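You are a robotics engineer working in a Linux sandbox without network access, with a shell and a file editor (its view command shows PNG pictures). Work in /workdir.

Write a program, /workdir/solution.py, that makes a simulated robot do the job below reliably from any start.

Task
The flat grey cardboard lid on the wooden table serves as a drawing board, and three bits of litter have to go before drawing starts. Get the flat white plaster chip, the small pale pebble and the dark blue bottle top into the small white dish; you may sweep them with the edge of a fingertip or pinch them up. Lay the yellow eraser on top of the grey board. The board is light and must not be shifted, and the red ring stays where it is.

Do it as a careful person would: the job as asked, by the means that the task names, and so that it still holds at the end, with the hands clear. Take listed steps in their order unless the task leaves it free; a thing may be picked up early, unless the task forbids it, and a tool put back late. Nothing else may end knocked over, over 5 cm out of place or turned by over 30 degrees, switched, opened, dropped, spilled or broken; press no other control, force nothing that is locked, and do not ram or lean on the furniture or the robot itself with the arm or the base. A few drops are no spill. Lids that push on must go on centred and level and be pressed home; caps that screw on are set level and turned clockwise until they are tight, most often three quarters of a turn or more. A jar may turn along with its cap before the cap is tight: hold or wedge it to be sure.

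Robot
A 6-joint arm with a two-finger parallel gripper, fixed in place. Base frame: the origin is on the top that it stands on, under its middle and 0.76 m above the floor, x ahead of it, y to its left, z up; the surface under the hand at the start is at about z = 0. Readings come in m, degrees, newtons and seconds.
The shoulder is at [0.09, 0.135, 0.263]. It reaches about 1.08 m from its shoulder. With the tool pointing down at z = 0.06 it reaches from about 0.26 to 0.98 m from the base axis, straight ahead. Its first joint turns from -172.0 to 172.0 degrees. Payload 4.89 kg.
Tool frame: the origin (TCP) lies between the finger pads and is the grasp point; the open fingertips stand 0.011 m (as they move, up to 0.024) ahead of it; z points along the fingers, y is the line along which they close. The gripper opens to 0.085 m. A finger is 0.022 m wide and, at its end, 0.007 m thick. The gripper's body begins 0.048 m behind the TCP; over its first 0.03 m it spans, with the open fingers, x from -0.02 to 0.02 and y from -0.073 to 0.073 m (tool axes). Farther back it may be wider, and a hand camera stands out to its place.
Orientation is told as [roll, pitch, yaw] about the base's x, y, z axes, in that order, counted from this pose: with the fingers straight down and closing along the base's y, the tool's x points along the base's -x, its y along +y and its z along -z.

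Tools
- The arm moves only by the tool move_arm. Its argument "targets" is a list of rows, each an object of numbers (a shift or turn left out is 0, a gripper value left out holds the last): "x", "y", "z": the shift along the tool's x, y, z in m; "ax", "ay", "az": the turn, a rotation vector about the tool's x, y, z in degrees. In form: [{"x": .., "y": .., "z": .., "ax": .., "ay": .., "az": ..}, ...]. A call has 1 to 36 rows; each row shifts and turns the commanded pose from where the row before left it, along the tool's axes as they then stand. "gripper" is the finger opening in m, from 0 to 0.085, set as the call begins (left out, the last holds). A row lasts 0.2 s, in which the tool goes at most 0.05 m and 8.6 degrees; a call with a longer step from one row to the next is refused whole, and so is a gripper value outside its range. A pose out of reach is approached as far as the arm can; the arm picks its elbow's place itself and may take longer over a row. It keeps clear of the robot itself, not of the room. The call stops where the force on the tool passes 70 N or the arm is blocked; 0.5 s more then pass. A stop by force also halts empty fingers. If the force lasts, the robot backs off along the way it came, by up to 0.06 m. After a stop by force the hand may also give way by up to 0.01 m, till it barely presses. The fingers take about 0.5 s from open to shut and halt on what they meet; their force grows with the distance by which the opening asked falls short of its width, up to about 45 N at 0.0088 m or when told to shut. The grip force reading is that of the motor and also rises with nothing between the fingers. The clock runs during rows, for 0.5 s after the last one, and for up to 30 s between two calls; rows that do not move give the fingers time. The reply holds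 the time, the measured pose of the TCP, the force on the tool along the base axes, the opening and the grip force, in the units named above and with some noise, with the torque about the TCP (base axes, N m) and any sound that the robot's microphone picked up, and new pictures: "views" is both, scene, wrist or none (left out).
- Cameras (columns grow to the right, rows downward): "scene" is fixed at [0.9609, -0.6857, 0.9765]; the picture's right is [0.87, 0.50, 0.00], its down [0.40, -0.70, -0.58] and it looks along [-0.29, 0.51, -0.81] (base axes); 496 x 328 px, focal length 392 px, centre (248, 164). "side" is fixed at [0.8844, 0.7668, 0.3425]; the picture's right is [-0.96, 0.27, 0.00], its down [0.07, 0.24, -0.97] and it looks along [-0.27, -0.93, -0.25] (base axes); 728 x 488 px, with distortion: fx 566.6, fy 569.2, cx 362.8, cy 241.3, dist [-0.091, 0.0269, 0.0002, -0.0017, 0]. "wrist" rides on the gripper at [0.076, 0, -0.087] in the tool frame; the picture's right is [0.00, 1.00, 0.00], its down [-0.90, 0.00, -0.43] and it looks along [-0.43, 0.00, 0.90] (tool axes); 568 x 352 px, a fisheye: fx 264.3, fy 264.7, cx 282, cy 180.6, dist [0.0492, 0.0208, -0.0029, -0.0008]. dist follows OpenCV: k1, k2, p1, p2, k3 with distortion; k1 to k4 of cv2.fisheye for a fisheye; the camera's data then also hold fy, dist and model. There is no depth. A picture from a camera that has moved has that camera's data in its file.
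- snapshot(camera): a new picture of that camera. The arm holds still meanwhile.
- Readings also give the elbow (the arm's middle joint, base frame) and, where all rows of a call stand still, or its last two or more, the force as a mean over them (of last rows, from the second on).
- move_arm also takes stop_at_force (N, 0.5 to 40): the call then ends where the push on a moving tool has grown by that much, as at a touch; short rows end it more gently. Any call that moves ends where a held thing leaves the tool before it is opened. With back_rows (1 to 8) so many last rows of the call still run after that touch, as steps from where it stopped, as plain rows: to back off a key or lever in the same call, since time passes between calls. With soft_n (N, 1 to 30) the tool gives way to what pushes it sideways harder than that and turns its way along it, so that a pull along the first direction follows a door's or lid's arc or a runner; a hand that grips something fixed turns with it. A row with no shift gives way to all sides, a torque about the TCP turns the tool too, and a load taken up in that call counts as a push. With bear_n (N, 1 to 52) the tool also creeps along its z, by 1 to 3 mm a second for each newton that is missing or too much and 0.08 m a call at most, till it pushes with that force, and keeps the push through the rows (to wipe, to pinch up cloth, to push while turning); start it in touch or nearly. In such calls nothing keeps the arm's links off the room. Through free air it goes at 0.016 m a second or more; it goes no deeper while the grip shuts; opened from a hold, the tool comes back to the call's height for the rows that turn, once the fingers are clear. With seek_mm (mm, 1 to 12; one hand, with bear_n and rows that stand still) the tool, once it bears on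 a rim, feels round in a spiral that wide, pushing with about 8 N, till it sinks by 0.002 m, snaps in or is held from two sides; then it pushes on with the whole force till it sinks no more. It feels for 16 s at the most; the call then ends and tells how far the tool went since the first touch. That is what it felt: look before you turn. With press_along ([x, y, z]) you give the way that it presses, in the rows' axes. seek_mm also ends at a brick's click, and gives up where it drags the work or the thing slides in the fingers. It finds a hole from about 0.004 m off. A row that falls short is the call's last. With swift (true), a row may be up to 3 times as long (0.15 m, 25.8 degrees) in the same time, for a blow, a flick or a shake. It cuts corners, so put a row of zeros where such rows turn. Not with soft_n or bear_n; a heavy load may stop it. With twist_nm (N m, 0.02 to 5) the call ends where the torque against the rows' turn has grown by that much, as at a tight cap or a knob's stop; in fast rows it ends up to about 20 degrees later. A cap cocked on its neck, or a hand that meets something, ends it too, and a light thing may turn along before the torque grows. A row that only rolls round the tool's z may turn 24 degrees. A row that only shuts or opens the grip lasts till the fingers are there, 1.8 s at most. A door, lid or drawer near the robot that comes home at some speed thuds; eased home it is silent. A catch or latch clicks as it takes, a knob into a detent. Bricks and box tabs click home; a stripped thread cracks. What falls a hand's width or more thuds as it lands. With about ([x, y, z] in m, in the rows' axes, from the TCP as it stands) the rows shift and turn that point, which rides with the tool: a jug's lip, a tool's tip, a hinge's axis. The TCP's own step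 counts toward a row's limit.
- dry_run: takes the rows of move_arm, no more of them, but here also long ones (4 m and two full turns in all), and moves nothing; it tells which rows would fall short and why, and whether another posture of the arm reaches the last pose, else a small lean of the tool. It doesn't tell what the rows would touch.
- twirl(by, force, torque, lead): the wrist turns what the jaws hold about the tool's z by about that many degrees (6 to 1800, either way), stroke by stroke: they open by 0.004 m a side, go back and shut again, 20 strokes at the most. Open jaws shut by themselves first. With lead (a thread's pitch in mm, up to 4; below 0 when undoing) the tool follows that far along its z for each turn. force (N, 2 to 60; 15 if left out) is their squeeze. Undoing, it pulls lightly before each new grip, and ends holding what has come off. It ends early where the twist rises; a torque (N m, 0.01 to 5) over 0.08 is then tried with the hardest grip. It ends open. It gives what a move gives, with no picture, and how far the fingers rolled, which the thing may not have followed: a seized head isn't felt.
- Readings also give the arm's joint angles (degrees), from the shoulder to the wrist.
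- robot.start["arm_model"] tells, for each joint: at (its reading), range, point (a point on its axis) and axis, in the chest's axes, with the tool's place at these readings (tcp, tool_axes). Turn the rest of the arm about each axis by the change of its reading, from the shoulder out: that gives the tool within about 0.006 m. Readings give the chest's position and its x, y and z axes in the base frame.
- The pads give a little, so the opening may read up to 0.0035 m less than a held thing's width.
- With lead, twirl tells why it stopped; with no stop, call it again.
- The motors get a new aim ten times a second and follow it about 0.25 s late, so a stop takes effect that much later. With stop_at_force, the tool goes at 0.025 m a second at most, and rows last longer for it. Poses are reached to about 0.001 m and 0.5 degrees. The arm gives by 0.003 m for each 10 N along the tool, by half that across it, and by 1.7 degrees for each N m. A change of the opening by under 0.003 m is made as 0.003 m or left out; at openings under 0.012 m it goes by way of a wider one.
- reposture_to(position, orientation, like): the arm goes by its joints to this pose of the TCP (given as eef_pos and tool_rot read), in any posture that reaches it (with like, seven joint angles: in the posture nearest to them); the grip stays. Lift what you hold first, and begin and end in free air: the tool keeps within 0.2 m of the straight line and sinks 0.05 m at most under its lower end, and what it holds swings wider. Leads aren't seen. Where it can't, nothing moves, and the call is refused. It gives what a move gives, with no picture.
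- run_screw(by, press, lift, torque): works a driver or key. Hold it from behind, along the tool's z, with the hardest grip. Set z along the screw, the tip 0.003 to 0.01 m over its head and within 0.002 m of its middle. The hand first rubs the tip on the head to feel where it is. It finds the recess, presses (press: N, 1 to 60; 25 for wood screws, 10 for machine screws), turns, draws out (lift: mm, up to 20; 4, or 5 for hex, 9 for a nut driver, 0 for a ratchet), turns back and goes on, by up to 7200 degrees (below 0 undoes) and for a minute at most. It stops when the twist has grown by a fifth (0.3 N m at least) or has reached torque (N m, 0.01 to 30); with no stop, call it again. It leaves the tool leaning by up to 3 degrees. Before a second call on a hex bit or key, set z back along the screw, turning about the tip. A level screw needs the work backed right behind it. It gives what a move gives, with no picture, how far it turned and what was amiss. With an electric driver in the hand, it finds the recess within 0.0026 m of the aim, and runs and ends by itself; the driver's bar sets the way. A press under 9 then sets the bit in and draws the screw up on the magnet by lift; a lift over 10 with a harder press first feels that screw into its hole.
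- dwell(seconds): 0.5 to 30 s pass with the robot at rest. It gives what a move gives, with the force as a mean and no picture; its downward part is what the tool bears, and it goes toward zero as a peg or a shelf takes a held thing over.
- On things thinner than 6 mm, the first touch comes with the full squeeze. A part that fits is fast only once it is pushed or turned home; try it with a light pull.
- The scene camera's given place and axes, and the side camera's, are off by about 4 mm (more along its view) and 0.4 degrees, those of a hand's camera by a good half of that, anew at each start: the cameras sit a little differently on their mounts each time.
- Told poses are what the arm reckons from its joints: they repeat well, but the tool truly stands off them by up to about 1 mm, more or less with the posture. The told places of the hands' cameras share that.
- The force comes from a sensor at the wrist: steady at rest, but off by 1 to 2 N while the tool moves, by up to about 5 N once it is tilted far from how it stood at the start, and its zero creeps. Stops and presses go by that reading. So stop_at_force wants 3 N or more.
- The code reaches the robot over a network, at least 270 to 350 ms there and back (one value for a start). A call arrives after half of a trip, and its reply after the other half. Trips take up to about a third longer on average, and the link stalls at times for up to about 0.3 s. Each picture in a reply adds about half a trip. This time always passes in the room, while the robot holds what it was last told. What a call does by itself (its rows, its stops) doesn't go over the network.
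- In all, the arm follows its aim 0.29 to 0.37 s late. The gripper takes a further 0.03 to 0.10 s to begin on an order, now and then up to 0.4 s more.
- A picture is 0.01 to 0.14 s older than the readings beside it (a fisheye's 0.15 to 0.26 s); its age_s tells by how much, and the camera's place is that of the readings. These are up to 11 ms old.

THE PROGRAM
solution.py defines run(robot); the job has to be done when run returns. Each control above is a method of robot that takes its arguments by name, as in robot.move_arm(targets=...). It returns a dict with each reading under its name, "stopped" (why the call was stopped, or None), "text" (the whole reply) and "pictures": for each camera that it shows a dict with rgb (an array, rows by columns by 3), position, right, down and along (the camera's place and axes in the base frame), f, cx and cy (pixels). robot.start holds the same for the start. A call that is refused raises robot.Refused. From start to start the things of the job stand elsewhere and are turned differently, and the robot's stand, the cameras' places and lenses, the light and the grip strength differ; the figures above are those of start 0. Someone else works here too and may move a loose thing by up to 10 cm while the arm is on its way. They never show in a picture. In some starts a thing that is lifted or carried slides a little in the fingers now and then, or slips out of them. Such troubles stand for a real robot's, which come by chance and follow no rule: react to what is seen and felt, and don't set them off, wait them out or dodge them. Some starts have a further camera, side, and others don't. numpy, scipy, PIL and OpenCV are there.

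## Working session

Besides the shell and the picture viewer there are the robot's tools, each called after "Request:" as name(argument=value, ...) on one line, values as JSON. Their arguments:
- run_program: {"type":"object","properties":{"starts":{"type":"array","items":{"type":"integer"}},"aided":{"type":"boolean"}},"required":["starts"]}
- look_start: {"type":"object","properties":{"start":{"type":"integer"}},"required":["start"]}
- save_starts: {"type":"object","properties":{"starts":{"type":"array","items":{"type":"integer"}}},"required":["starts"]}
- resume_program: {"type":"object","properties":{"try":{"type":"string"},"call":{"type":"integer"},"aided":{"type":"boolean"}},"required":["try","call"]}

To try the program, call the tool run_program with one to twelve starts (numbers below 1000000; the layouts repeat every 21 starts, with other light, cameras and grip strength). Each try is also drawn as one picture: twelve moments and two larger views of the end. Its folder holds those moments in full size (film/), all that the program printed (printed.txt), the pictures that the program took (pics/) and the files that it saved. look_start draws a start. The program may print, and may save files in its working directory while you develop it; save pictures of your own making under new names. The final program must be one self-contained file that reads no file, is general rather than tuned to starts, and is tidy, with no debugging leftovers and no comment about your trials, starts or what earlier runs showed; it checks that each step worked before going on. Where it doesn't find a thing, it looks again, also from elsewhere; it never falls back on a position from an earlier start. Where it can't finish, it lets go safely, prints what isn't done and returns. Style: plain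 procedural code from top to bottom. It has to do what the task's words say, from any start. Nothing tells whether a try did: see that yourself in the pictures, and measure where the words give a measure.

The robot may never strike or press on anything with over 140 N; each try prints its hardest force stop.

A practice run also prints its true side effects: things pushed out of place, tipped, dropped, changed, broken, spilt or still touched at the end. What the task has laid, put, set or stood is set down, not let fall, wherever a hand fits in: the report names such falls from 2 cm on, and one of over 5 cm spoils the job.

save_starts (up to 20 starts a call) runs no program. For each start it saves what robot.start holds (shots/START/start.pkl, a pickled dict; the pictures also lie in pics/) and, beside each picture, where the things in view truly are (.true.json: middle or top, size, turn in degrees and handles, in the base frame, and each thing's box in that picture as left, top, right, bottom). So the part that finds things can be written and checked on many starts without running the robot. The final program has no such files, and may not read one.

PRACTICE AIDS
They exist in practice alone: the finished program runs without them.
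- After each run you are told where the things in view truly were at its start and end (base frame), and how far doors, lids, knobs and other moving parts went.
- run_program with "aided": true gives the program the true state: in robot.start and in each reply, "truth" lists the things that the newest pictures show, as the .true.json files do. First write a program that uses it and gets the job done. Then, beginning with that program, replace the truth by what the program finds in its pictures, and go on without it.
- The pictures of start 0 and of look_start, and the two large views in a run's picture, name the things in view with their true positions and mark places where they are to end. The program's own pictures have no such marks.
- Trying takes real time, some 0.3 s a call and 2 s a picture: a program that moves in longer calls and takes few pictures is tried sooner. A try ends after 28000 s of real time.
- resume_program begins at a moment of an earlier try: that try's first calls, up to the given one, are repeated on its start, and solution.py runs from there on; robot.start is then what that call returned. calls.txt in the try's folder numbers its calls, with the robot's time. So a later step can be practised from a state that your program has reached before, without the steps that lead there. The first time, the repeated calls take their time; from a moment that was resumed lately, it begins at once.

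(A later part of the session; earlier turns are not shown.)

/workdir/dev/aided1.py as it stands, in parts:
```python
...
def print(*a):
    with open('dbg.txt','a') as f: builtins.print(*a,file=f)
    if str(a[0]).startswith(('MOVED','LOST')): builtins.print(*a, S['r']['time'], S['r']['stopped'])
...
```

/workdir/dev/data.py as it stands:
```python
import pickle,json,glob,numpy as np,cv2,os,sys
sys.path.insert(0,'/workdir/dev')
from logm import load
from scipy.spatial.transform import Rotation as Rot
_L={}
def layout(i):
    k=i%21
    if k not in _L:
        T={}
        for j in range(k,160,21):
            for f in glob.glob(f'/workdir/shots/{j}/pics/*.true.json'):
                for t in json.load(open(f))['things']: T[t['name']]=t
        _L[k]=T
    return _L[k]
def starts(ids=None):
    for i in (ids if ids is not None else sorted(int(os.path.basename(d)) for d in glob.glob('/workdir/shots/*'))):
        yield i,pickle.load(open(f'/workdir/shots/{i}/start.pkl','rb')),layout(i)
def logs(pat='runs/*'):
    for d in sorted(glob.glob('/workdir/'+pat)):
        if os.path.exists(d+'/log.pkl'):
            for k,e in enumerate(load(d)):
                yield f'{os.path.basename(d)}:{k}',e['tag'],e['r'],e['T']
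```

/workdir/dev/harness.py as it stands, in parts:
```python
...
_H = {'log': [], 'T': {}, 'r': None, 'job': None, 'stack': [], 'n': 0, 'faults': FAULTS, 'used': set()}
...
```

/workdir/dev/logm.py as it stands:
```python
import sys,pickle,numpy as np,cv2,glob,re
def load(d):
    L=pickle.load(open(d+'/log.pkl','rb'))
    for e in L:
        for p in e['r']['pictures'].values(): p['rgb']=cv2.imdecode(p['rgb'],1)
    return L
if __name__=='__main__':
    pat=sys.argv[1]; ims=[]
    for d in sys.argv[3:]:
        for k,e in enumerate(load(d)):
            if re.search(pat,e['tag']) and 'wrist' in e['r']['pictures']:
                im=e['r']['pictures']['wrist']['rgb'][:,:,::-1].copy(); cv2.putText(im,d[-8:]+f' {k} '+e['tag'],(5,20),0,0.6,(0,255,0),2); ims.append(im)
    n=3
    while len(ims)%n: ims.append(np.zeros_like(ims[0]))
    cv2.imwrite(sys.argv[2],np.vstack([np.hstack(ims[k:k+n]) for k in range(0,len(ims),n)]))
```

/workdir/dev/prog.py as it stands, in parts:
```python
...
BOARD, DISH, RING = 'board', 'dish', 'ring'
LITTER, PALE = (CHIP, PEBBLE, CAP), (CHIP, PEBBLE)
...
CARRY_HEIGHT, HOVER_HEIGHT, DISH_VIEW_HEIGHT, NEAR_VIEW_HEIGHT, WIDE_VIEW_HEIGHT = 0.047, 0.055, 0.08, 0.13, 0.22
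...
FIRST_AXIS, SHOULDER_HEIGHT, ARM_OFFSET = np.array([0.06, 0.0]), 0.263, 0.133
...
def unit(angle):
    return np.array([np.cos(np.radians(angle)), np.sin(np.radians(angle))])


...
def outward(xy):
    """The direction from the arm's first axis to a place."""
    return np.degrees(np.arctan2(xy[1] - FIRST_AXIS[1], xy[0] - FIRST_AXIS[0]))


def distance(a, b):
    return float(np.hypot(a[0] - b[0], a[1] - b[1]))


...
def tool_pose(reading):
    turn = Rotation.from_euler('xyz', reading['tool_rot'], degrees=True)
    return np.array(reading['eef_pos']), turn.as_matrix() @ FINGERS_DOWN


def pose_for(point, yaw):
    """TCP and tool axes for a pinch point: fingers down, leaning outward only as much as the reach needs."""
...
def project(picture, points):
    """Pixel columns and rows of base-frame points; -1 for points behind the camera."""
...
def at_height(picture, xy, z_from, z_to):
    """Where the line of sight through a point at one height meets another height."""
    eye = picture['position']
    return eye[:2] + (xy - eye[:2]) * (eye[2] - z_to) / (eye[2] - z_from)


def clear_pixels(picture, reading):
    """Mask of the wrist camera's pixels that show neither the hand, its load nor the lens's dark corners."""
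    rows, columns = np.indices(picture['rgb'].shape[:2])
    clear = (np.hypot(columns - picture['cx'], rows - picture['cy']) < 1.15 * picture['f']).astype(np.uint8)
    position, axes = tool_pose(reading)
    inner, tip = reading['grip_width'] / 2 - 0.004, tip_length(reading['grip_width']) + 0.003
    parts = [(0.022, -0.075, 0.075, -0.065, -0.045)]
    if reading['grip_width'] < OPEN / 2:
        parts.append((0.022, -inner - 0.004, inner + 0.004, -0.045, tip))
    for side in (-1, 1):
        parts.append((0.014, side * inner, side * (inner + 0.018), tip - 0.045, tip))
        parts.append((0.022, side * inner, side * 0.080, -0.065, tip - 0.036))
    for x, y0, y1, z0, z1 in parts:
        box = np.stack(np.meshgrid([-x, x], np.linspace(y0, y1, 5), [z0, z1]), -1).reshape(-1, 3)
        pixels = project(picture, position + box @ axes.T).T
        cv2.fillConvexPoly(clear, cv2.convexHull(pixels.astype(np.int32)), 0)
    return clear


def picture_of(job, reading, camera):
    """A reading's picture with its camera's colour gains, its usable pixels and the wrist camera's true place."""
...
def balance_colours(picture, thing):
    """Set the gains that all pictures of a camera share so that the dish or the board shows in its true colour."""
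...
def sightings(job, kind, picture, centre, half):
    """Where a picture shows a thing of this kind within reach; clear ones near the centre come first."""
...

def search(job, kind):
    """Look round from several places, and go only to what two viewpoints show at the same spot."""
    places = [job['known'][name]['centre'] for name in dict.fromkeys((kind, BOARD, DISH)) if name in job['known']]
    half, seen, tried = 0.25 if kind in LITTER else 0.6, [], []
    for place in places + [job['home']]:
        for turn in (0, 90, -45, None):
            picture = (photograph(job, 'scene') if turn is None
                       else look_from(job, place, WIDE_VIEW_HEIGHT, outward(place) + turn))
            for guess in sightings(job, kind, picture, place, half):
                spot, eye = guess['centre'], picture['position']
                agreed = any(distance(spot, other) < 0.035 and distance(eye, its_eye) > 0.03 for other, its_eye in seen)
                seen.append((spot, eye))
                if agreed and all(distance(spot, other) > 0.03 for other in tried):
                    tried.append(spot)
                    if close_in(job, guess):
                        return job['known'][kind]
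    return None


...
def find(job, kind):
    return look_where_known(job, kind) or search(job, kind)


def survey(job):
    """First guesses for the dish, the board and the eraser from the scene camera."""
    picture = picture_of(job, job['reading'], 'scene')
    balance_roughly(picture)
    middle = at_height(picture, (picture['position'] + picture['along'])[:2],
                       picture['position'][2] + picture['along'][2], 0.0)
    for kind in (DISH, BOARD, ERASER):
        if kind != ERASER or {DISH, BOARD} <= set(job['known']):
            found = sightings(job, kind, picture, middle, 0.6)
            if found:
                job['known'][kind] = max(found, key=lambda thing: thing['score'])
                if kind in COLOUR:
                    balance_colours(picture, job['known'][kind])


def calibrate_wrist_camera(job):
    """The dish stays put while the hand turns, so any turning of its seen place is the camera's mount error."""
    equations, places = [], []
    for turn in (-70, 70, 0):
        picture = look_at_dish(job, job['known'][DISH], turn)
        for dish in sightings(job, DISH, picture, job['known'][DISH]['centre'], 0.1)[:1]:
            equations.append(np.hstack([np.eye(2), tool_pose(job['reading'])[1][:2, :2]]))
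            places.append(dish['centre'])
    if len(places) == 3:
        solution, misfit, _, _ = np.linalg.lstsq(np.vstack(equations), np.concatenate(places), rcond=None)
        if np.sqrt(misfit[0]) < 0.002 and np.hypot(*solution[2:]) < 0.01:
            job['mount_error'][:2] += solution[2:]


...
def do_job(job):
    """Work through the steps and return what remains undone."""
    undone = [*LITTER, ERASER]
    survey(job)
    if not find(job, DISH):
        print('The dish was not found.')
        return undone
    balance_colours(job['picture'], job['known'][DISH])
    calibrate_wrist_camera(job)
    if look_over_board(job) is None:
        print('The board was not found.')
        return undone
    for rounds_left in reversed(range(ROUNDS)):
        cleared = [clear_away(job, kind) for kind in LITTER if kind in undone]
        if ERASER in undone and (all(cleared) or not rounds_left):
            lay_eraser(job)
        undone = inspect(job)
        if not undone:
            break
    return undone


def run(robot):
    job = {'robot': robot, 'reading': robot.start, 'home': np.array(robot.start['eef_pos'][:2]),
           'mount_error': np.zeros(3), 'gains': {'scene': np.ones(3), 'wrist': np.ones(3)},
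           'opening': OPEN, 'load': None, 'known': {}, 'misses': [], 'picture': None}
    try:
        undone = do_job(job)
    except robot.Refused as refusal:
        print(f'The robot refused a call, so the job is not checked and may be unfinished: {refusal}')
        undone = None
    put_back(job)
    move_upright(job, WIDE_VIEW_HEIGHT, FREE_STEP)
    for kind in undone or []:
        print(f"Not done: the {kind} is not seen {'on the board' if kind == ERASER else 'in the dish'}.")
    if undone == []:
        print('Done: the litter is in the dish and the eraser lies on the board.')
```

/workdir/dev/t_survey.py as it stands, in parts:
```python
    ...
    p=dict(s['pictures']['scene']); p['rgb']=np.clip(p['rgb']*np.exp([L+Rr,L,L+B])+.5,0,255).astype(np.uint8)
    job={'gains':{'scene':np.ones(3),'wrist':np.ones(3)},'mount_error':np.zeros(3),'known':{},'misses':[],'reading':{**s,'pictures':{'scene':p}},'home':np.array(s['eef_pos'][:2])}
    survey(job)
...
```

View /workdir/dev/m1.png

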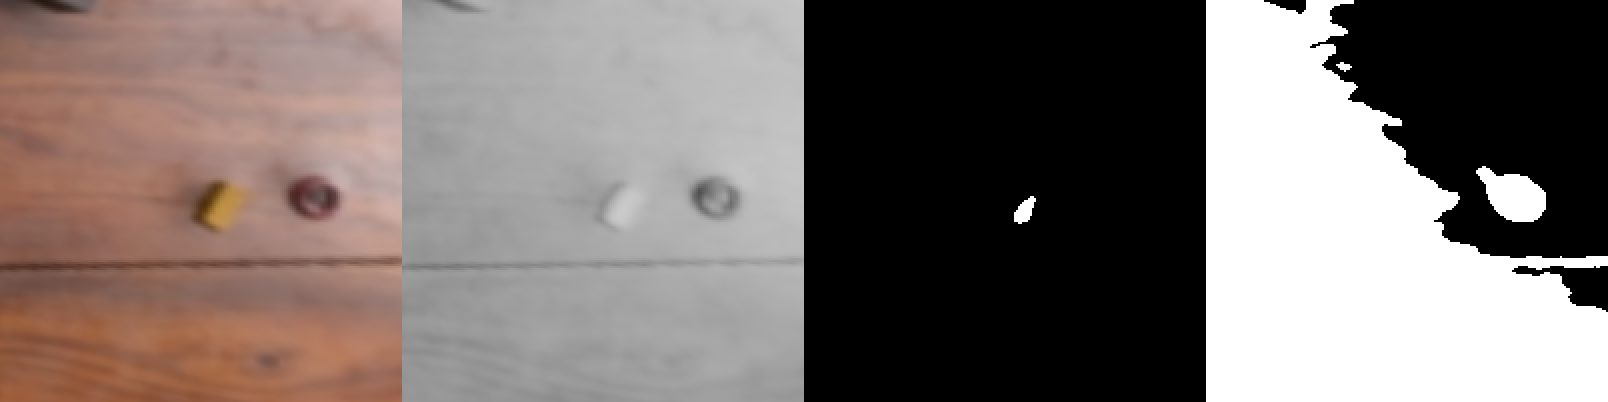

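```bash
cd /workdir/dev && cat > t_cover.py <<'EOF'
from data import *
from prog import *
np.set_printoptions(precision=2,suppress=True,linewidth=220)
S=list(starts(range(63)))
W=S[0][1]['pictures']['wrist']; pos0,ax0=tool_pose(S[0][1])
loc={k:ax0.T@np.array(W[k]) for k in('right','down','along')}; mount=ax0.T@(np.array(W['position'])-pos0)
job={'gains':{'wrist':np.ones(3)},'mount_error':np.zeros(3)}
clear=picture_of(job,S[0][1],'wrist')['clear']
def sees(place,turn,c,r,far):
    pos,ax=pose_for(np.array([*place,WIDE_VIEW_HEIGHT]),outward(place)+turn)
    p={**W,'position':pos+ax@mount,**{k:ax@v for k,v in loc.items()}}
    pts=np.array([[*(c[:2]+r*unit(a)),0.02] for a in range(0,360,30)]); u,v=project(p,pts)
    ok=(u>2)&(u<565)&(v>2)&(v<349); ok[ok]=clear[v[ok].astype(int),u[ok].astype(int)]>0
    return ok.mean()>0.9 and distance(p['position'],c)<far
for name,radii,turns in(('home',(),(0,90,-45)),('.4',(.4,),(0,90,-45)),('.4,.7',(.4,.7),(0,90,-45)),('.4,.7 sym',(.4,.7),(0,90,-90)),('.4,.7 60',(.4,.7),(0,70,-70)),('.4,.6,.8',(.4,.6,.8),(0,90,-45)),('.4,.65 4',(.4,.65),(0,90,-45,-90))):
    out={}
    for i,s,T in S:
        p={k:np.array(v) for k,v in s['pictures']['scene'].items() if k in('position','along')}
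        middle = at_height(p, (p['position'] + p['along'])[:2], p['position'][2] + p['along'][2], 0.0)
        base=[np.array(s['eef_pos'][:2])]+[middle*r/np.hypot(*middle) for r in radii]
        d,b,e=(np.array(T[n]['centre']) for n in('trinket dish','shoe box lid','eraser'))
        for k,c,r,far,kn in(('dish',d,.055,.55,[]),('board',b,.12,.55,[d]),('eraser',e,.02,.5,[d,b])):
            out.setdefault(k,[]).append(sum(sees(pl[:2],t,c,r,far) for pl in base+kn for t in turns))
    print(name,{k:np.bincount(np.minimum(v,4),minlength=5).tolist() for k,v in out.items()})
EOF
python3 t_cover.py; cat build.sh; sed -n 1,200p harness.py
```

```text
home {'dish': [29, 24, 8, 2, 0], 'board': [26, 21, 10, 5, 1], 'eraser': [12, 16, 13, 9, 13]}
.4 {'dish': [22, 13, 13, 9, 6], 'board': [22, 13, 13, 12, 3], 'eraser': [3, 13, 14, 8, 25]}
.4,.7 {'dish': [7, 17, 13, 7, 19], 'board': [9, 17, 14, 13, 10], 'eraser': [0, 12, 7, 11, 33]}
.4,.7 sym {'dish': [12, 16, 10, 7, 18], 'board': [18, 8, 11, 12, 14], 'eraser': [0, 18, 12, 17, 16]}
.4,.7 60 {'dish': [5, 21, 15, 6, 16], 'board': [10, 12, 17, 12, 12], 'eraser': [0, 10, 12, 12, 29]}
.4,.6,.8 {'dish': [5, 8, 11, 10, 29], 'board': [1, 14, 13, 8, 27], 'eraser': [0, 5, 11, 10, 37]}
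.4,.65 4 {'dish': [9, 13, 13, 5, 23], 'board': [14, 5, 11, 9, 24], 'eraser': [0, 10, 9, 10, 34]}
#!/bin/bash
# usage: build.sh 'FAULTS dict'  -> solution.py with the harness
cd /workdir; { cat dev/prog.py; echo "FAULTS = ${1:-{\}}"; cat dev/harness.py; } > solution.py; python3 -c "import solution"

# ================= development harness =================
import pickle as _pickle, builtins as _b, traceback as _tb, time as _time
_H = {'log': [], 'T': {}, 'r': None, 'job': None, 'stack': [], 'n': 0, 'faults': FAULTS, 'used': set()}
def _dbg(*a):
    with open('dbg.txt', 'a') as f: _b.print(f"{_H['r']['time']:6.1f} #{_H['n']}", '  ' * len(_H['stack']), *a, file=f)
def _fmt(v):
    if isinstance(v, dict) and 'kind' in v:
        n = {BOARD: 'shoe box lid', DISH: 'trinket dish', RING: 'curtain ring'}.get(v['kind'], v['kind']); t = _H['T'].get(n)
        e = '' if not t else f" err {np.round(1000 * (v['centre'] - t['centre'][:2]), 1)} {wrap(v['angle'] - t['yaw'] - (0 if v['kind'] == BOARD else 90)):.0f}deg"
        return f"<{v['kind']} {np.round(v['centre'], 3)} a{v['angle']:.0f} g{v['ground']} {1000*v['length']:.0f}x{1000*v['width']:.0f} s{v.get('score', 0):.3f}{e}>"
    if isinstance(v, dict) and 'robot' in v: return ''
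    if isinstance(v, dict) and 'rgb' in v: return 'pic'
    if isinstance(v, dict): return _fmt(list(v.values()))
    if isinstance(v, (list, tuple)): return '[' + ' '.join(map(_fmt, v)) + ']'
    if isinstance(v, (np.ndarray, float, np.floating)): return str(np.round(v, 4))
    return str(v)
def _trace(name, enter=True):
    f = globals()[name]
    def g(*a, **k):
        if a and isinstance(a[0], dict) and 'robot' in a[0]: _H['job'] = a[0]
        if enter: _dbg(name, ' '.join(map(_fmt, a)))
        _H['stack'].append(name + (' ' + (a[1] if isinstance(a[1], str) else a[1].get('kind', '')) if len(a) > 1 and isinstance(a[1], (str, dict)) else ''))
        try: out = f(*a, **k)
        finally: _H['stack'].pop()
        if out is not None or not enter: _dbg(name, '->', _fmt(out))
        if name == 'calibrate_wrist_camera': _dbg('mount', _fmt(a[0]['mount_error']))
        return out
    globals()[name] = g
for _n in 'survey calibrate_wrist_camera close_in search look_over_board look_into_dish pick_up put_in_dish put_on_board set_down release clear_away lay_eraser inspect'.split(): _trace(_n)
for _n in 'sightings dish_contents plan_grasp spot_in_dish feel_down fingertip_height'.split(): _trace(_n, False)
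class _Spy:
    def __init__(s, robot):
        s.robot = robot; s.Refused = robot.Refused; s.start = s.note(robot.start if 'scene' in (robot.start.get('pictures') or {}) else robot.move_arm(targets=[{'z': -0.04}] * 5, gripper=0.085, views='scene'))
    def note(s, r):
        for t in r.get('truth') or []:
            old = _H['T'].get(t['name'])
            if old and distance(old['centre'], t['centre']) > 0.004: _dbg('TRUTH', t['name'], old['centre'], '->', t['centre'], 'tilt', t.get('tilt'))
            _H['T'][t['name']] = t
        if 'eef_pos' in r: _H['r'] = r
        if r.get('pictures'):
            rr = {k: v for k, v in {**_H['r'], **r}.items() if k != 'pictures'}
            rr['pictures'] = {c: {**p, 'rgb': cv2.imencode('.png', p['rgb'])[1]} for c, p in r['pictures'].items()}
            _H['log'].append(dict(tag='/'.join(_H['stack']), r=rr, T=dict(_H['T']), n=_H['n'], mount=None if not _H['job'] else _H['job']['mount_error'].copy()))
        return {k: v for k, v in r.items() if k != 'truth'}
    def move_arm(s, **k):
        job = _H['job']
        if job and job['load'] and len(k['targets']) > 5 and 'stop_at_force' not in k:
            kind = job['load']['kind']
            if kind in _H['faults'] and kind not in _H['used'] and 'put' in ' '.join(_H['stack']):
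                _H['used'].add(kind); n = max(1, int(len(k['targets']) * _H['faults'][kind])); _H['n'] += 2
                s.note(s.robot.move_arm(targets=k['targets'][:n]))
                r = s.note(s.robot.move_arm(targets=k['targets'][n:n + 2] or [{}], gripper=min(job['opening'] + 0.012, 0.085)))
                _dbg('INJECTED DROP', kind); r['grip_width'] = job['opening']; r['gripper_force'] = 0; r['stopped'] = 'injected'
                return r
        _H['n'] += 1; r = s.note(s.robot.move_arm(**k))
        _dbg('.', len(k['targets']), {a: _fmt(b) for a, b in k.items() if a != 'targets'} or '', r['eef_pos'], r['tool_rot'], 'F', r['wrist_force'], 'w', r['grip_width'], r['gripper_force'], (r['stopped'] or '')[:60], r.get('sound', '') or '')
        return r
    def snapshot(s, **k):
        _H['n'] += 1; return s.note(s.robot.snapshot(**k))
_run = run
def run(robot):
    try: _run(_Spy(robot))
    except Exception:
        _tb.print_exc(); raise
    finally:
        _pickle.dump(_H['log'], open('log.pkl', 'wb')); _b.print('t', _H['r']['time'], 'calls', _H['n'], 'cpu', round(_time.process_time()))

# virtual displacements: the program's belief is shifted, as if the thing had been moved since it was seen
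_rng = None
def _shift(size):
    global _rng
    _rng = _rng or np.random.default_rng(int(abs(_H['r']['eef_pos'][0] * 1e4 + _H['r']['time'] * 10)))
    return size * unit(_rng.uniform(0, 360))
def _once(tag):
    if tag[0] not in _H['faults'] or tag in _H['used']: return False
    _H['used'].add(tag); _dbg('VIRTUAL', tag); return True
def _before(name, hook):
    f = globals()[name]
    def g(*a):
        return f(*(hook(*a) or a))
    globals()[name] = g
def _stale(job, kind, size=0.1):
    if kind in job['known']: job['known'][kind] = {**job['known'][kind], 'centre': job['known'][kind]['centre'] + _shift(size)}
def _hA(job, kind=ERASER):
    if _once(('A', kind)): _stale(job, kind)
def _hE(job, kind=ERASER):
    if _once(('E', kind)):
        d = _shift(0.1)
        for k in (BOARD, *LITTER):
            if k in job['known'] and job['known'][k]['ground'] == BOARD_TOP or k == BOARD: job['known'][k] = {**job['known'][k], 'centre': job['known'][k]['centre'] + d}
def _hB(job, thing):
    if _once(('B', thing['kind'])):
        for _ in range(200):
            c = thing['centre'] + _shift(_rng.uniform(0.03, 0.1) if _rng else 0.06)
            o = outside(job['known'][BOARD], c)
            if (o < -0.03 if thing['ground'] else o > 0.05) and np.hypot(*c) < 0.98 and all(distance(c, t['centre']) > 0.05 for k, t in job['known'].items() if k not in (BOARD, thing['kind'])): break
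        thing = {**thing, 'centre': c}; job['known'][thing['kind']] = thing
        return job, thing
def _hC(job):
    if _once(('C', job['load']['kind'])): _stale(job, DISH)
def _hD(job, spot, yaw, ground):
    if job['load'] and ground == DISH_FLOOR and _once(('D', job['load']['kind'])):
        d = _shift(_H['faults']['D'][LITTER.index(job['load']['kind'])]); job['known'][DISH] = {**job['known'][DISH], 'centre': job['known'][DISH]['centre'] + d}
        return job, spot + d, yaw, ground
for _n, _h in (('clear_away', _hA), ('lay_eraser', _hA), ('clear_away', _hE), ('pick_up', _hB), ('put_in_dish', _hC), ('set_down', _hD)): _before(_n, _h)
```

```bash
cd /workdir/dev && python3 - <<'EOF'
s=open('t_cover.py').read()
s=s[:s.index('for name,radii')]+'''
def clamp(p,lo=.35,hi=.8): return p*np.clip(np.hypot(*p),lo,hi)/np.hypot(*p)
pats={'m':lambda m:[m],
 'cross.2':lambda m:[clamp(m+.2*unit(outward(m)+a)) for a in(180,90,0,-90)],
 'cross.25':lambda m:[clamp(m+.25*unit(outward(m)+a)) for a in(180,90,0,-90)],
 'diag.2':lambda m:[clamp(m+.2*unit(outward(m)+a)) for a in(135,45,-45,-135)],
 'diag.25':lambda m:[clamp(m+.25*unit(outward(m)+a)) for a in(135,45,-45,-135)],
 'polar':lambda m:[FIRST_AXIS+r*unit(outward(m)+a) for r,a in((.35,25),(.35,-25),(.6,-20),(.6,20))],
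 'polar2':lambda m:[FIRST_AXIS+r*unit(outward(m)+a) for r,a in((.3,30),(.3,-30),(.55,-20),(.55,20))],
 'polar3':lambda m:[FIRST_AXIS+r*unit(outward(m)+a) for r in(.3,.55) for a in(-25,0,25)],
 }
for name,pat in pats.items():
  for turns in((0,90,-45),):
    out={}
    for i,s,T in S:
        p={k:np.array(v) for k,v in s['pictures']['scene'].items() if k in('position','along')}
        middle = at_height(p, (p['position'] + p['along'])[:2], p['position'][2] + p['along'][2], 0.0)
        base=pat(middle)
        d,b,e=(np.array(T[n]['centre']) for n in('trinket dish','shoe box lid','eraser'))
        for k,c,r,far,kn in(('dish',d,.055,.55,[]),('board',b,.12,.55,[d]),('eraser',e,.02,.5,[d,b])):
            out.setdefault(k,[]).append(sum(sees(pl[:2],t,c,r,far) for pl in base+kn for t in turns))
    print(name,turns,{k:np.bincount(np.minimum(v,4),minlength=5).tolist() for k,v in out.items()})
'''
open('t_cover2.py','w').write(s)
EOF
python3 t_cover2.py
```

```text
m (0, 90, -45) {'dish': [18, 38, 4, 3, 0], 'board': [27, 20, 12, 2, 2], 'eraser': [4, 18, 21, 13, 7]}
cross.2 (0, 90, -45) {'dish': [0, 10, 16, 12, 25], 'board': [2, 8, 15, 21, 17], 'eraser': [0, 5, 5, 9, 44]}
cross.25 (0, 90, -45) {'dish': [0, 9, 17, 10, 27], 'board': [4, 18, 16, 15, 10], 'eraser': [0, 3, 3, 5, 52]}
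diag.2 (0, 90, -45) {'dish': [1, 12, 12, 11, 27], 'board': [3, 9, 13, 13, 25], 'eraser': [0, 1, 9, 11, 42]}
diag.25 (0, 90, -45) {'dish': [1, 7, 13, 19, 23], 'board': [1, 7, 23, 16, 16], 'eraser': [0, 1, 7, 13, 42]}
polar (0, 90, -45) {'dish': [4, 16, 7, 7, 29], 'board': [11, 11, 8, 15, 18], 'eraser': [0, 3, 6, 10, 44]}
polar2 (0, 90, -45) {'dish': [5, 19, 6, 9, 24], 'board': [12, 9, 14, 14, 14], 'eraser': [3, 0, 7, 7, 46]}
polar3 (0, 90, -45) {'dish': [1, 17, 9, 5, 31], 'board': [7, 13, 7, 6, 30], 'eraser': [0, 0, 2, 3, 58]}
```

```bash
cd /workdir && python3 - <<'EOF'
s=open('dev/prog.py').read()
s=s.replace('''def clear_pixels(picture, reading):''','''def view_middle(picture):
    """Where a camera's axis meets the table."""
    ahead = np.add(picture['position'], picture['along'])
    return at_height(picture, ahead[:2], ahead[2], 0.0)


def clear_pixels(picture, reading):''')
s=s.replace('''def search(job, kind):
    """Look round from several places, and go only to what two viewpoints show at the same spot."""
    places = [job['known'][name]['centre'] for name in dict.fromkeys((kind, BOARD, DISH)) if name in job['known']]
    half, seen, tried = 0.25 if kind in LITTER else 0.6, [], []
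    for place in places + [job['home']]:
''','''def lookouts(job, kind):
    """Places to search from: where things last were and, with an empty hand, around the middle of the scene."""
    places = [job['known'][name]['centre'] for name in dict.fromkeys((kind, BOARD, DISH)) if name in job['known']]
    if not job['load']:
        for bearing in (180, 90, 0, -90):
            place = job['middle'] + 0.2 * unit(outward(job['middle']) + bearing)
            places.append(place * np.clip(np.hypot(*place), 0.35, 0.8) / np.hypot(*place))
    return places


def search(job, kind):
    """Look round from several places, and go only to what two viewpoints show at the same spot."""
    half, seen, tried = 0.25 if kind in LITTER else 0.6, [], []
    for place in lookouts(job, kind):
''')
s=s.replace('''    middle = at_height(picture, (picture['position'] + picture['along'])[:2],
                       picture['position'][2] + picture['along'][2], 0.0)
''','')
s=s.replace("found = sightings(job, kind, picture, middle, 0.6)","found = sightings(job, kind, picture, job['middle'], 0.6)")
s=s.replace("""'home': np.array(robot.start['eef_pos'][:2]),""","""'middle': view_middle(robot.start['pictures']['scene']),""")
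open('dev/prog.py','w').write(s)
t=open('dev/t_survey.py').read().replace("'home':np.array(s['eef_pos'][:2])","'middle':view_middle(p)"); open('dev/t_survey.py','w').write(t)
t=open('dev/t_aug.py').read().replace("    survey(job)","    job['middle']=view_middle(job['reading']['pictures']['scene']); survey(job)"); open('dev/t_aug.py','w').write(t)
h=open('dev/harness.py').read()
if "'blind'" not in h:
    h=h.replace("        return {k: v for k, v in r.items() if k != 'truth'}","""        if 'blind' in _H['faults'] and 'scene' in (r.get('pictures') or {}):
            r = {**r, 'pictures': {**r['pictures'], 'scene': {**r['pictures']['scene'], 'rgb': r['pictures']['scene']['rgb'] * 0}}}
        return {k: v for k, v in r.items() if k != 'truth'}""")
    open('dev/harness.py','w').write(h)
EOF
diff dev/prog_v8.py dev/prog.py; awk 'length>120' dev/prog.py; python3 -c "
import pickle; s=pickle.load(open('shots/0/start.pkl','rb')); print({k:type(v) for k,v in s['pictures']['scene'].items()})"; bash dev/build.sh "{'blind':1}"
```

```text
145a146,151
> def view_middle(picture):
>     """Where a camera's axis meets the table."""
>     ahead = np.add(picture['position'], picture['along'])
>     return at_height(picture, ahead[:2], ahead[2], 0.0)
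> 
> 
187a194,204
> def balance_roughly(picture):
>     """Set a camera's first gains so that the coolest fifth of its picture shows in the board's grey."""
>     pixels = cv2.GaussianBlur(picture['rgb'].astype(np.float32), (0, 0), 1.0).reshape(-1, 3) + 4
>     pixels = pixels[pixels.min(1) > 29]
>     if len(pixels):
>         tints = pixels / pixels[:, [1]]
>         warmth = tints[:, 0] / tints[:, 2]
>         coolest = np.median(tints[warmth <= np.percentile(warmth, 20)], axis=0)
>         picture['gains'][:] = np.divide(COLOUR[BOARD], COLOUR[BOARD][1]) / coolest
> 
> 
581a599,608
> def lookouts(job, kind):
>     """Places to search from: where things last were and, with an empty hand, around the middle of the scene."""
>     places = [job['known'][name]['centre'] for name in dict.fromkeys((kind, BOARD, DISH)) if name in job['known']]
>     if not job['load']:
>         for bearing in (180, 90, 0, -90):
>             place = job['middle'] + 0.2 * unit(outward(job['middle']) + bearing)
>             places.append(place * np.clip(np.hypot(*place), 0.35, 0.8) / np.hypot(*place))
>     return places
> 
> 
584d610
<     places = [job['known'][name]['centre'] for name in dict.fromkeys((kind, BOARD, DISH)) if name in job['known']]
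586c612
<     for place in places + [job['home']]:
---
>     for place in lookouts(job, kind):
612,613c638
<     middle = at_height(picture, (picture['position'] + picture['along'])[:2],
<                        picture['position'][2] + picture['along'][2], 0.0)
---
>     balance_roughly(picture)
616c641
<             found = sightings(job, kind, picture, middle, 0.6)
---
>             found = sightings(job, kind, picture, job['middle'], 0.6)
859c884
<     job = {'robot': robot, 'reading': robot.start, 'home': np.array(robot.start['eef_pos'][:2]),
---
>     job = {'robot': robot, 'reading': robot.start, 'middle': view_middle(robot.start['pictures']['scene']),
{'position': <class 'numpy.ndarray'>, 'right': <class 'numpy.ndarray'>, 'down': <class 'numpy.ndarray'>, 'along': <class 'numpy.ndarray'>, 'f': <class 'float'>, 'cx': <class 'float'>, 'cy': <class 'float'>, 'age_s': <class 'float'>, 'rgb': <class 'numpy.ndarray'>}
```

Request:
run_program(starts=[0,1,3,4,5,7,9,10,13,14,19,20], aided=true)

```text
start 0: the program ran to its end; ended at 293 s after 140 calls; force stops 0; side effects: none; picture: runs/060_start0/film.png
truly, at the start (base frame, m): plaster chip middle [0.834, 0.068, 0.031], turned 76.0 degrees; trinket dish middle [0.388, -0.142, 0.012], turned -163.0 degrees; pebble middle [0.93, 0.032, 0.032], turned 76.0 degrees; bottle top middle [0.856, -0.052, 0.034], turned 76.0 degrees; eraser middle [0.662, -0.502, 0.005], turned 34.0 degrees; shoe box lid middle [0.866, -0.013, 0.014], turned 76.0 degrees
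truly, at the end (base frame, m): plaster chip middle [0.381, -0.153, 0.011], turned 69.0 degrees; trinket dish middle [0.388, -0.142, 0.012], turned -163.0 degrees; pebble middle [0.405, -0.136, 0.012], turned 113.0 degrees; bottle top middle [0.381, -0.123, 0.014], turned 12.0 degrees; eraser middle [0.863, -0.013, 0.033], turned 89.0 degrees; shoe box lid middle [0.866, -0.013, 0.014], turned 76.0 degrees
Done: the litter is in the dish and the eraser lies on the board.
t 292.6 calls 140 cpu 20

start 1: the program ran to its end; ended at 302 s after 142 calls; force stops 0; side effects: none; picture: runs/060_start1/film.png
truly, at the start (base frame, m): plaster chip middle [0.508, -0.268, 0.031], turned 33.0 degrees; trinket dish middle [0.909, -0.258, 0.012], turned -115.0 degrees; pebble middle [0.553, -0.36, 0.032], turned 33.0 degrees; bottle top middle [0.442, -0.371, 0.034], turned 33.0 degrees; eraser middle [0.509, 0.117, 0.005], turned 127.0 degrees; shoe box lid middle [0.476, -0.349, 0.014], turned 33.0 degrees; curtain ring middle [0.65, 0.047, 0.005], turned 0.0 degrees
truly, at the end (base frame, m): plaster chip middle [0.908, -0.271, 0.011], turned 72.0 degrees; trinket dish middle [0.909, -0.258, 0.012], turned -115.0 degrees; pebble middle [0.927, -0.249, 0.012], turned 121.0 degrees; bottle top middle [0.899, -0.241, 0.014], turned 23.0 degrees; eraser middle [0.476, -0.346, 0.033], turned 50.0 degrees; shoe box lid middle [0.476, -0.349, 0.014], turned 33.0 degrees
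Done: the litter is in the dish and the eraser lies on the board.
t 301.6 calls 142 cpu 20

start 3: the program ran to its end; ended at 275 s after 133 calls; force stops 0; side effects: none; picture: runs/060_start3/film.png
truly, at the start (base frame, m): plaster chip middle [0.545, -0.426, 0.031], turned 23.0 degrees; trinket dish middle [0.64, -0.696, 0.012], turned -33.0 degrees; pebble middle [0.575, -0.524, 0.032], turned 23.0 degrees; bottle top middle [0.464, -0.516, 0.034], turned 23.0 degrees; eraser middle [0.64, -0.049, 0.005], turned 134.0 degrees; shoe box lid middle [0.501, -0.5, 0.014], turned 23.0 degrees
truly, at the end (base frame, m): plaster chip middle [0.631, -0.704, 0.011], turned 37.0 degrees; trinket dish middle [0.641, -0.697, 0.012], turned -35.0 degrees; pebble middle [0.66, -0.7, 0.012], turned 92.0 degrees; bottle top middle [0.645, -0.678, 0.014], turned -20.0 degrees; eraser middle [0.502, -0.501, 0.033], turned 41.0 degrees; shoe box lid middle [0.501, -0.5, 0.014], turned 23.0 degrees; curtain ring middle [0.713, -0.302, 0.005], turned -45.0 degrees
Done: the litter is in the dish and the eraser lies on the board.
t 274.9 calls 133 cpu 18

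start 4: the program ran to its end; ended at 293 s after 140 calls; force stops 0; side effects: none; picture: runs/060_start4/film.png
truly, at the start (base frame, m): plaster chip middle [0.337, -0.234, 0.031], turned 92.0 degrees; trinket dish middle [0.759, -0.572, 0.012], turned -101.0 degrees; pebble middle [0.439, -0.243, 0.032], turned 92.0 degrees; bottle top middle [0.391, -0.343, 0.034], turned 92.0 degrees; eraser middle [0.748, -0.083, 0.005], turned 84.0 degrees; shoe box lid middle [0.39, -0.303, 0.014], turned 92.0 degrees
truly, at the end (base frame, m): plaster chip middle [0.749, -0.582, 0.011], turned 48.0 degrees; trinket dish middle [0.759, -0.572, 0.012], turned -101.0 degrees; pebble middle [0.776, -0.57, 0.012], turned 100.0 degrees; bottle top middle [0.755, -0.554, 0.014], turned 67.0 degrees; eraser middle [0.388, -0.304, 0.033], turned 48.0 degrees; shoe box lid middle [0.389, -0.303, 0.014], turned 92.0 degrees; curtain ring middle [0.698, -0.287, 0.005], turned -45.0 degrees
Done: the litter is in the dish and the eraser lies on the board.
t 292.5 calls 140 cpu 18

start 5: the program ran to its end; ended at 253 s after 123 calls; force stops 0; side effects: none; picture: runs/060_start5/film.png
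truly, at the start (base frame, m): plaster chip middle [0.808, -0.047, 0.031], turned 74.0 degrees; trinket dish middle [0.54, 0.146, 0.012], turned 94.0 degrees; pebble middle [0.903, -0.086, 0.032], turned 74.0 degrees; bottle top middle [0.826, -0.167, 0.034], turned 74.0 degrees; eraser middle [0.513, -0.312, 0.005], turned 114.0 degrees; shoe box lid middle [0.837, -0.129, 0.014], turned 74.0 degrees; curtain ring middle [0.516, -0.149, 0.005], turned 135.0 degrees
truly, at the end (base frame, m): plaster chip middle [0.542, 0.133, 0.011], turned 105.0 degrees; trinket dish middle [0.54, 0.146, 0.012], turned 94.0 degrees; pebble middle [0.547, 0.165, 0.012], turned 152.0 degrees; bottle top middle [0.524, 0.152, 0.014], turned 70.0 degrees; eraser middle [0.837, -0.13, 0.033], turned 81.0 degrees; shoe box lid middle [0.837, -0.129, 0.014], turned 74.0 degrees; curtain ring middle [0.516, -0.149, 0.005], turned 135.0 degrees
Done: the litter is in the dish and the eraser lies on the board.
t 253.3 calls 123 cpu 16

start 7: the program ran to its end; ended at 237 s after 116 calls; force stops 0; side effects: none; picture: runs/060_start7/film.png
truly, at the start (base frame, m): plaster chip middle [0.562, -0.174, 0.031], turned -45.0 degrees; trinket dish middle [0.432, -0.415, 0.012], turned -77.0 degrees; pebble middle [0.482, -0.238, 0.032], turned -45.0 degrees; bottle top middle [0.448, -0.131, 0.034], turned -45.0 degrees; eraser middle [0.564, 0.036, 0.005], turned 159.0 degrees; shoe box lid middle [0.477, -0.16, 0.014], turned -45.0 degrees; curtain ring middle [0.717, -0.131, 0.005], turned -45.0 degrees
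truly, at the end (base frame, m): plaster chip middle [0.426, -0.427, 0.011], turned -142.0 degrees; trinket dish middle [0.434, -0.417, 0.012], turned -79.0 degrees; pebble middle [0.448, -0.417, 0.012], turned -85.0 degrees; bottle top middle [0.434, -0.398, 0.014], turned -117.0 degrees; eraser middle [0.477, -0.158, 0.033], turned 69.0 degrees; shoe box lid middle [0.477, -0.16, 0.014], turned -45.0 degrees; curtain ring middle [0.717, -0.131, 0.005], turned -45.0 degrees
Done: the litter is in the dish and the eraser lies on the board.
t 236.8 calls 116 cpu 13

start 9: the program ran to its end; ended at 281 s after 130 calls; force stops 0; side effects: none; picture: runs/060_start9/film.png
truly, at the start (base frame, m): plaster chip middle [0.544, -0.448, 0.031], turned -36.0 degrees; trinket dish middle [0.792, -0.448, 0.012], turned 168.0 degrees; pebble middle [0.475, -0.524, 0.032], turned -36.0 degrees; bottle top middle [0.425, -0.425, 0.034], turned -36.0 degrees; eraser middle [0.712, -0.182, 0.005], turned 56.0 degrees; shoe box lid middle [0.457, -0.448, 0.014], turned -36.0 degrees
truly, at the end (base frame, m): plaster chip middle [0.782, -0.457, 0.011], turned 58.0 degrees; trinket dish middle [0.792, -0.448, 0.012], turned 168.0 degrees; pebble middle [0.809, -0.446, 0.012], turned 111.0 degrees; bottle top middle [0.785, -0.429, 0.014], turned -51.0 degrees; eraser middle [0.454, -0.445, 0.033], turned 42.0 degrees; shoe box lid middle [0.457, -0.448, 0.014], turned -36.0 degrees
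Done: the litter is in the dish and the eraser lies on the board.
t 281.1 calls 130 cpu 16

start 10: the program ran to its end; ended at 293 s after 139 calls; force stops 0; side effects: none; picture: runs/060_start10/film.png
truly, at the start (base frame, m): plaster chip middle [0.812, -0.131, 0.031], turned -144.0 degrees; trinket dish middle [0.568, 0.244, 0.012], turned 160.0 degrees; pebble middle [0.761, -0.042, 0.032], turned -144.0 degrees; bottle top middle [0.872, -0.025, 0.034], turned -144.0 degrees; eraser middle [0.39, -0.286, 0.005], turned -151.0 degrees; shoe box lid middle [0.839, -0.049, 0.014], turned -144.0 degrees; curtain ring middle [0.46, -0.035, 0.005], turned 135.0 degrees
truly, at the end (base frame, m): plaster chip middle [0.578, 0.233, 0.011], turned -66.0 degrees; trinket dish middle [0.568, 0.245, 0.012], turned 159.0 degrees; pebble middle [0.574, 0.258, 0.012], turned -7.0 degrees; bottle top middle [0.549, 0.249, 0.014], turned -152.0 degrees; eraser middle [0.839, -0.05, 0.033], turned -94.0 degrees; shoe box lid middle [0.839, -0.049, 0.014], turned -144.0 degrees; curtain ring middle [0.46, -0.035, 0.005], turned 135.0 degrees
Done: the litter is in the dish and the eraser lies on the board.
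t 293.3 calls 139 cpu 19

start 13: the program ran to its end; ended at 271 s after 128 calls; force stops 0; side effects: none; picture: runs/060_start13/film.png
truly, at the start (base frame, m): plaster chip middle [0.676, -0.637, 0.031], turned -76.0 degrees; trinket dish middle [0.715, -0.194, 0.012], turned 27.0 degrees; pebble middle [0.575, -0.65, 0.032], turned -76.0 degrees; bottle top middle [0.601, -0.542, 0.034], turned -76.0 degrees; eraser middle [0.264, -0.572, 0.005], turned 123.0 degrees; shoe box lid middle [0.61, -0.581, 0.014], turned -76.0 degrees; curtain ring middle [0.36, -0.384, 0.005], turned 90.0 degrees
truly, at the end (base frame, m): plaster chip middle [0.712, -0.205, 0.011], turned -106.0 degrees; trinket dish middle [0.715, -0.194, 0.012], turned 27.0 degrees; pebble middle [0.727, -0.185, 0.012], turned -52.0 degrees; bottle top middle [0.704, -0.176, 0.014], turned -84.0 degrees; eraser middle [0.609, -0.578, 0.033], turned -136.0 degrees; shoe box lid middle [0.61, -0.581, 0.014], turned -76.0 degrees; curtain ring middle [0.36, -0.384, 0.005], turned 90.0 degrees
Done: the litter is in the dish and the eraser lies on the board.
t 270.7 calls 128 cpu 17

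start 14: the program ran to its end; ended at 238 s after 112 calls; force stops 0; side effects: none; picture: runs/060_start14/film.png
truly, at the start (base frame, m): plaster chip middle [0.376, -0.479, 0.031], turned 146.0 degrees; trinket dish middle [0.267, -0.264, 0.012], turned -22.0 degrees; pebble middle [0.442, -0.401, 0.032], turned 146.0 degrees; bottle top middle [0.496, -0.499, 0.034], turned 146.0 degrees; eraser middle [-0.001, -0.632, 0.005], turned 46.0 degrees; shoe box lid middle [0.462, -0.477, 0.014], turned 146.0 degrees; curtain ring middle [0.053, -0.463, 0.005], turned 135.0 degrees
truly, at the end (base frame, m): plaster chip middle [0.257, -0.272, 0.011], turned -142.0 degrees; trinket dish middle [0.267, -0.264, 0.012], turned -22.0 degrees; pebble middle [0.28, -0.263, 0.012], turned -88.0 degrees; bottle top middle [0.266, -0.243, 0.014], turned 99.0 degrees; eraser middle [0.462, -0.478, 0.033], turned 40.0 degrees; shoe box lid middle [0.463, -0.477, 0.014], turned 146.0 degrees
Done: the litter is in the dish and the eraser lies on the board.
t 237.8 calls 112 cpu 13

start 19: the program ran to its end; ended at 273 s after 126 calls; force stops 0; side effects: none; picture: runs/060_start19/film.png
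truly, at the start (base frame, m): plaster chip middle [0.412, -0.3, 0.031], turned -56.0 degrees; trinket dish middle [0.675, -0.692, 0.012], turned -128.0 degrees; pebble middle [0.321, -0.347, 0.032], turned -56.0 degrees; bottle top middle [0.308, -0.236, 0.034], turned -56.0 degrees; eraser middle [0.43, -0.078, 0.005], turned 66.0 degrees; shoe box lid middle [0.33, -0.269, 0.014], turned -56.0 degrees; curtain ring middle [0.732, -0.322, 0.005], turned -45.0 degrees
truly, at the end (base frame, m): plaster chip middle [0.669, -0.705, 0.011], turned -140.0 degrees; trinket dish middle [0.675, -0.692, 0.012], turned -128.0 degrees; pebble middle [0.693, -0.692, 0.012], turned 92.0 degrees; bottle top middle [0.673, -0.673, 0.014], turned -86.0 degrees; eraser middle [0.329, -0.269, 0.033], turned 45.0 degrees; shoe box lid middle [0.33, -0.269, 0.014], turned -56.0 degrees
Done: the litter is in the dish and the eraser lies on the board.
t 272.8 calls 126 cpu 16

start 20: the program ran to its end; ended at 305 s after 143 calls; force stops 0; side effects: none; picture: runs/060_start20/film.png
truly, at the start (base frame, m): plaster chip middle [0.554, -0.29, 0.031], turned -27.0 degrees; trinket dish middle [0.596, -0.523, 0.012], turned -44.0 degrees; pebble middle [0.497, -0.375, 0.032], turned -27.0 degrees; bottle top middle [0.433, -0.284, 0.034], turned -27.0 degrees; eraser middle [0.647, 0.212, 0.005], turned 142.0 degrees; shoe box lid middle [0.468, -0.302, 0.014], turned -27.0 degrees
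truly, at the end (base frame, m): plaster chip middle [0.586, -0.532, 0.011], turned 43.0 degrees; trinket dish middle [0.596, -0.523, 0.012], turned -44.0 degrees; pebble middle [0.616, -0.524, 0.012], turned 99.0 degrees; bottle top middle [0.594, -0.505, 0.014], turned -69.0 degrees; eraser middle [0.467, -0.302, 0.033], turned 53.0 degrees; shoe box lid middle [0.468, -0.302, 0.014], turned -27.0 degrees; curtain ring middle [0.713, -0.135, 0.005], turned -45.0 degrees
Done: the litter is in the dish and the eraser lies on the board.
t 304.4 calls 143 cpu 20
```

```bash
cd /workdir && python3 - <<'EOF'
s=open('dev/prog.py').read()
s=s.replace('''def calibrate_wrist_camera(job):''','''def balance_wrist_camera(job):
    """Find the dish under a neutral, a warm or a cool cast and balance the camera on it; False if it isn't found."""
    for look in (look_where_known, search):
        for warmth in (0.0, 0.25, -0.25):
            job['gains']['wrist'][:] = np.exp([-warmth, 0.0, warmth / 2])
            if look(job, DISH):
                balance_colours(job['picture'], job['known'][DISH])
                return True
    return False


def calibrate_wrist_camera(job):''')
s=s.replace('''    if not find(job, DISH):
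        print('The dish was not found.')
        return undone
    balance_colours(job['picture'], job['known'][DISH])
''','''    if not balance_wrist_camera(job):
        print('The dish was not found.')
        return undone
''')
open('dev/prog.py','w').write(s)
h=open('dev/harness.py').read()
if "'wcast'" not in h:
    h=h.replace("        return {k: v for k, v in r.items() if k != 'truth'}","""        if 'wcast' in _H['faults'] and 'wrist' in (r.get('pictures') or {}):
            w = _H.setdefault('w', _H['faults']['wcast'][int(abs(r.get('eef_pos', [0])[0]) * 1e4) % len(_H['faults']['wcast'])])
            if 'said' not in _H: _H['said'] = 1; _b.print('wrist cast', w)
            rgb = np.clip(r['pictures']['wrist']['rgb'] * np.exp(w * np.array([0.83, -0.17, -0.67])) + 0.5, 0, 255).astype(np.uint8)
            r = {**r, 'pictures': {**r['pictures'], 'wrist': {**r['pictures']['wrist'], 'rgb': rgb}}}
        return {k: v for k, v in r.items() if k != 'truth'}""")
    open('dev/harness.py','w').write(h)
EOF
awk 'length>120' dev/prog.py; bash dev/build.sh "{'wcast':(0.35,-0.3)}"
```

```text
(no output)
```

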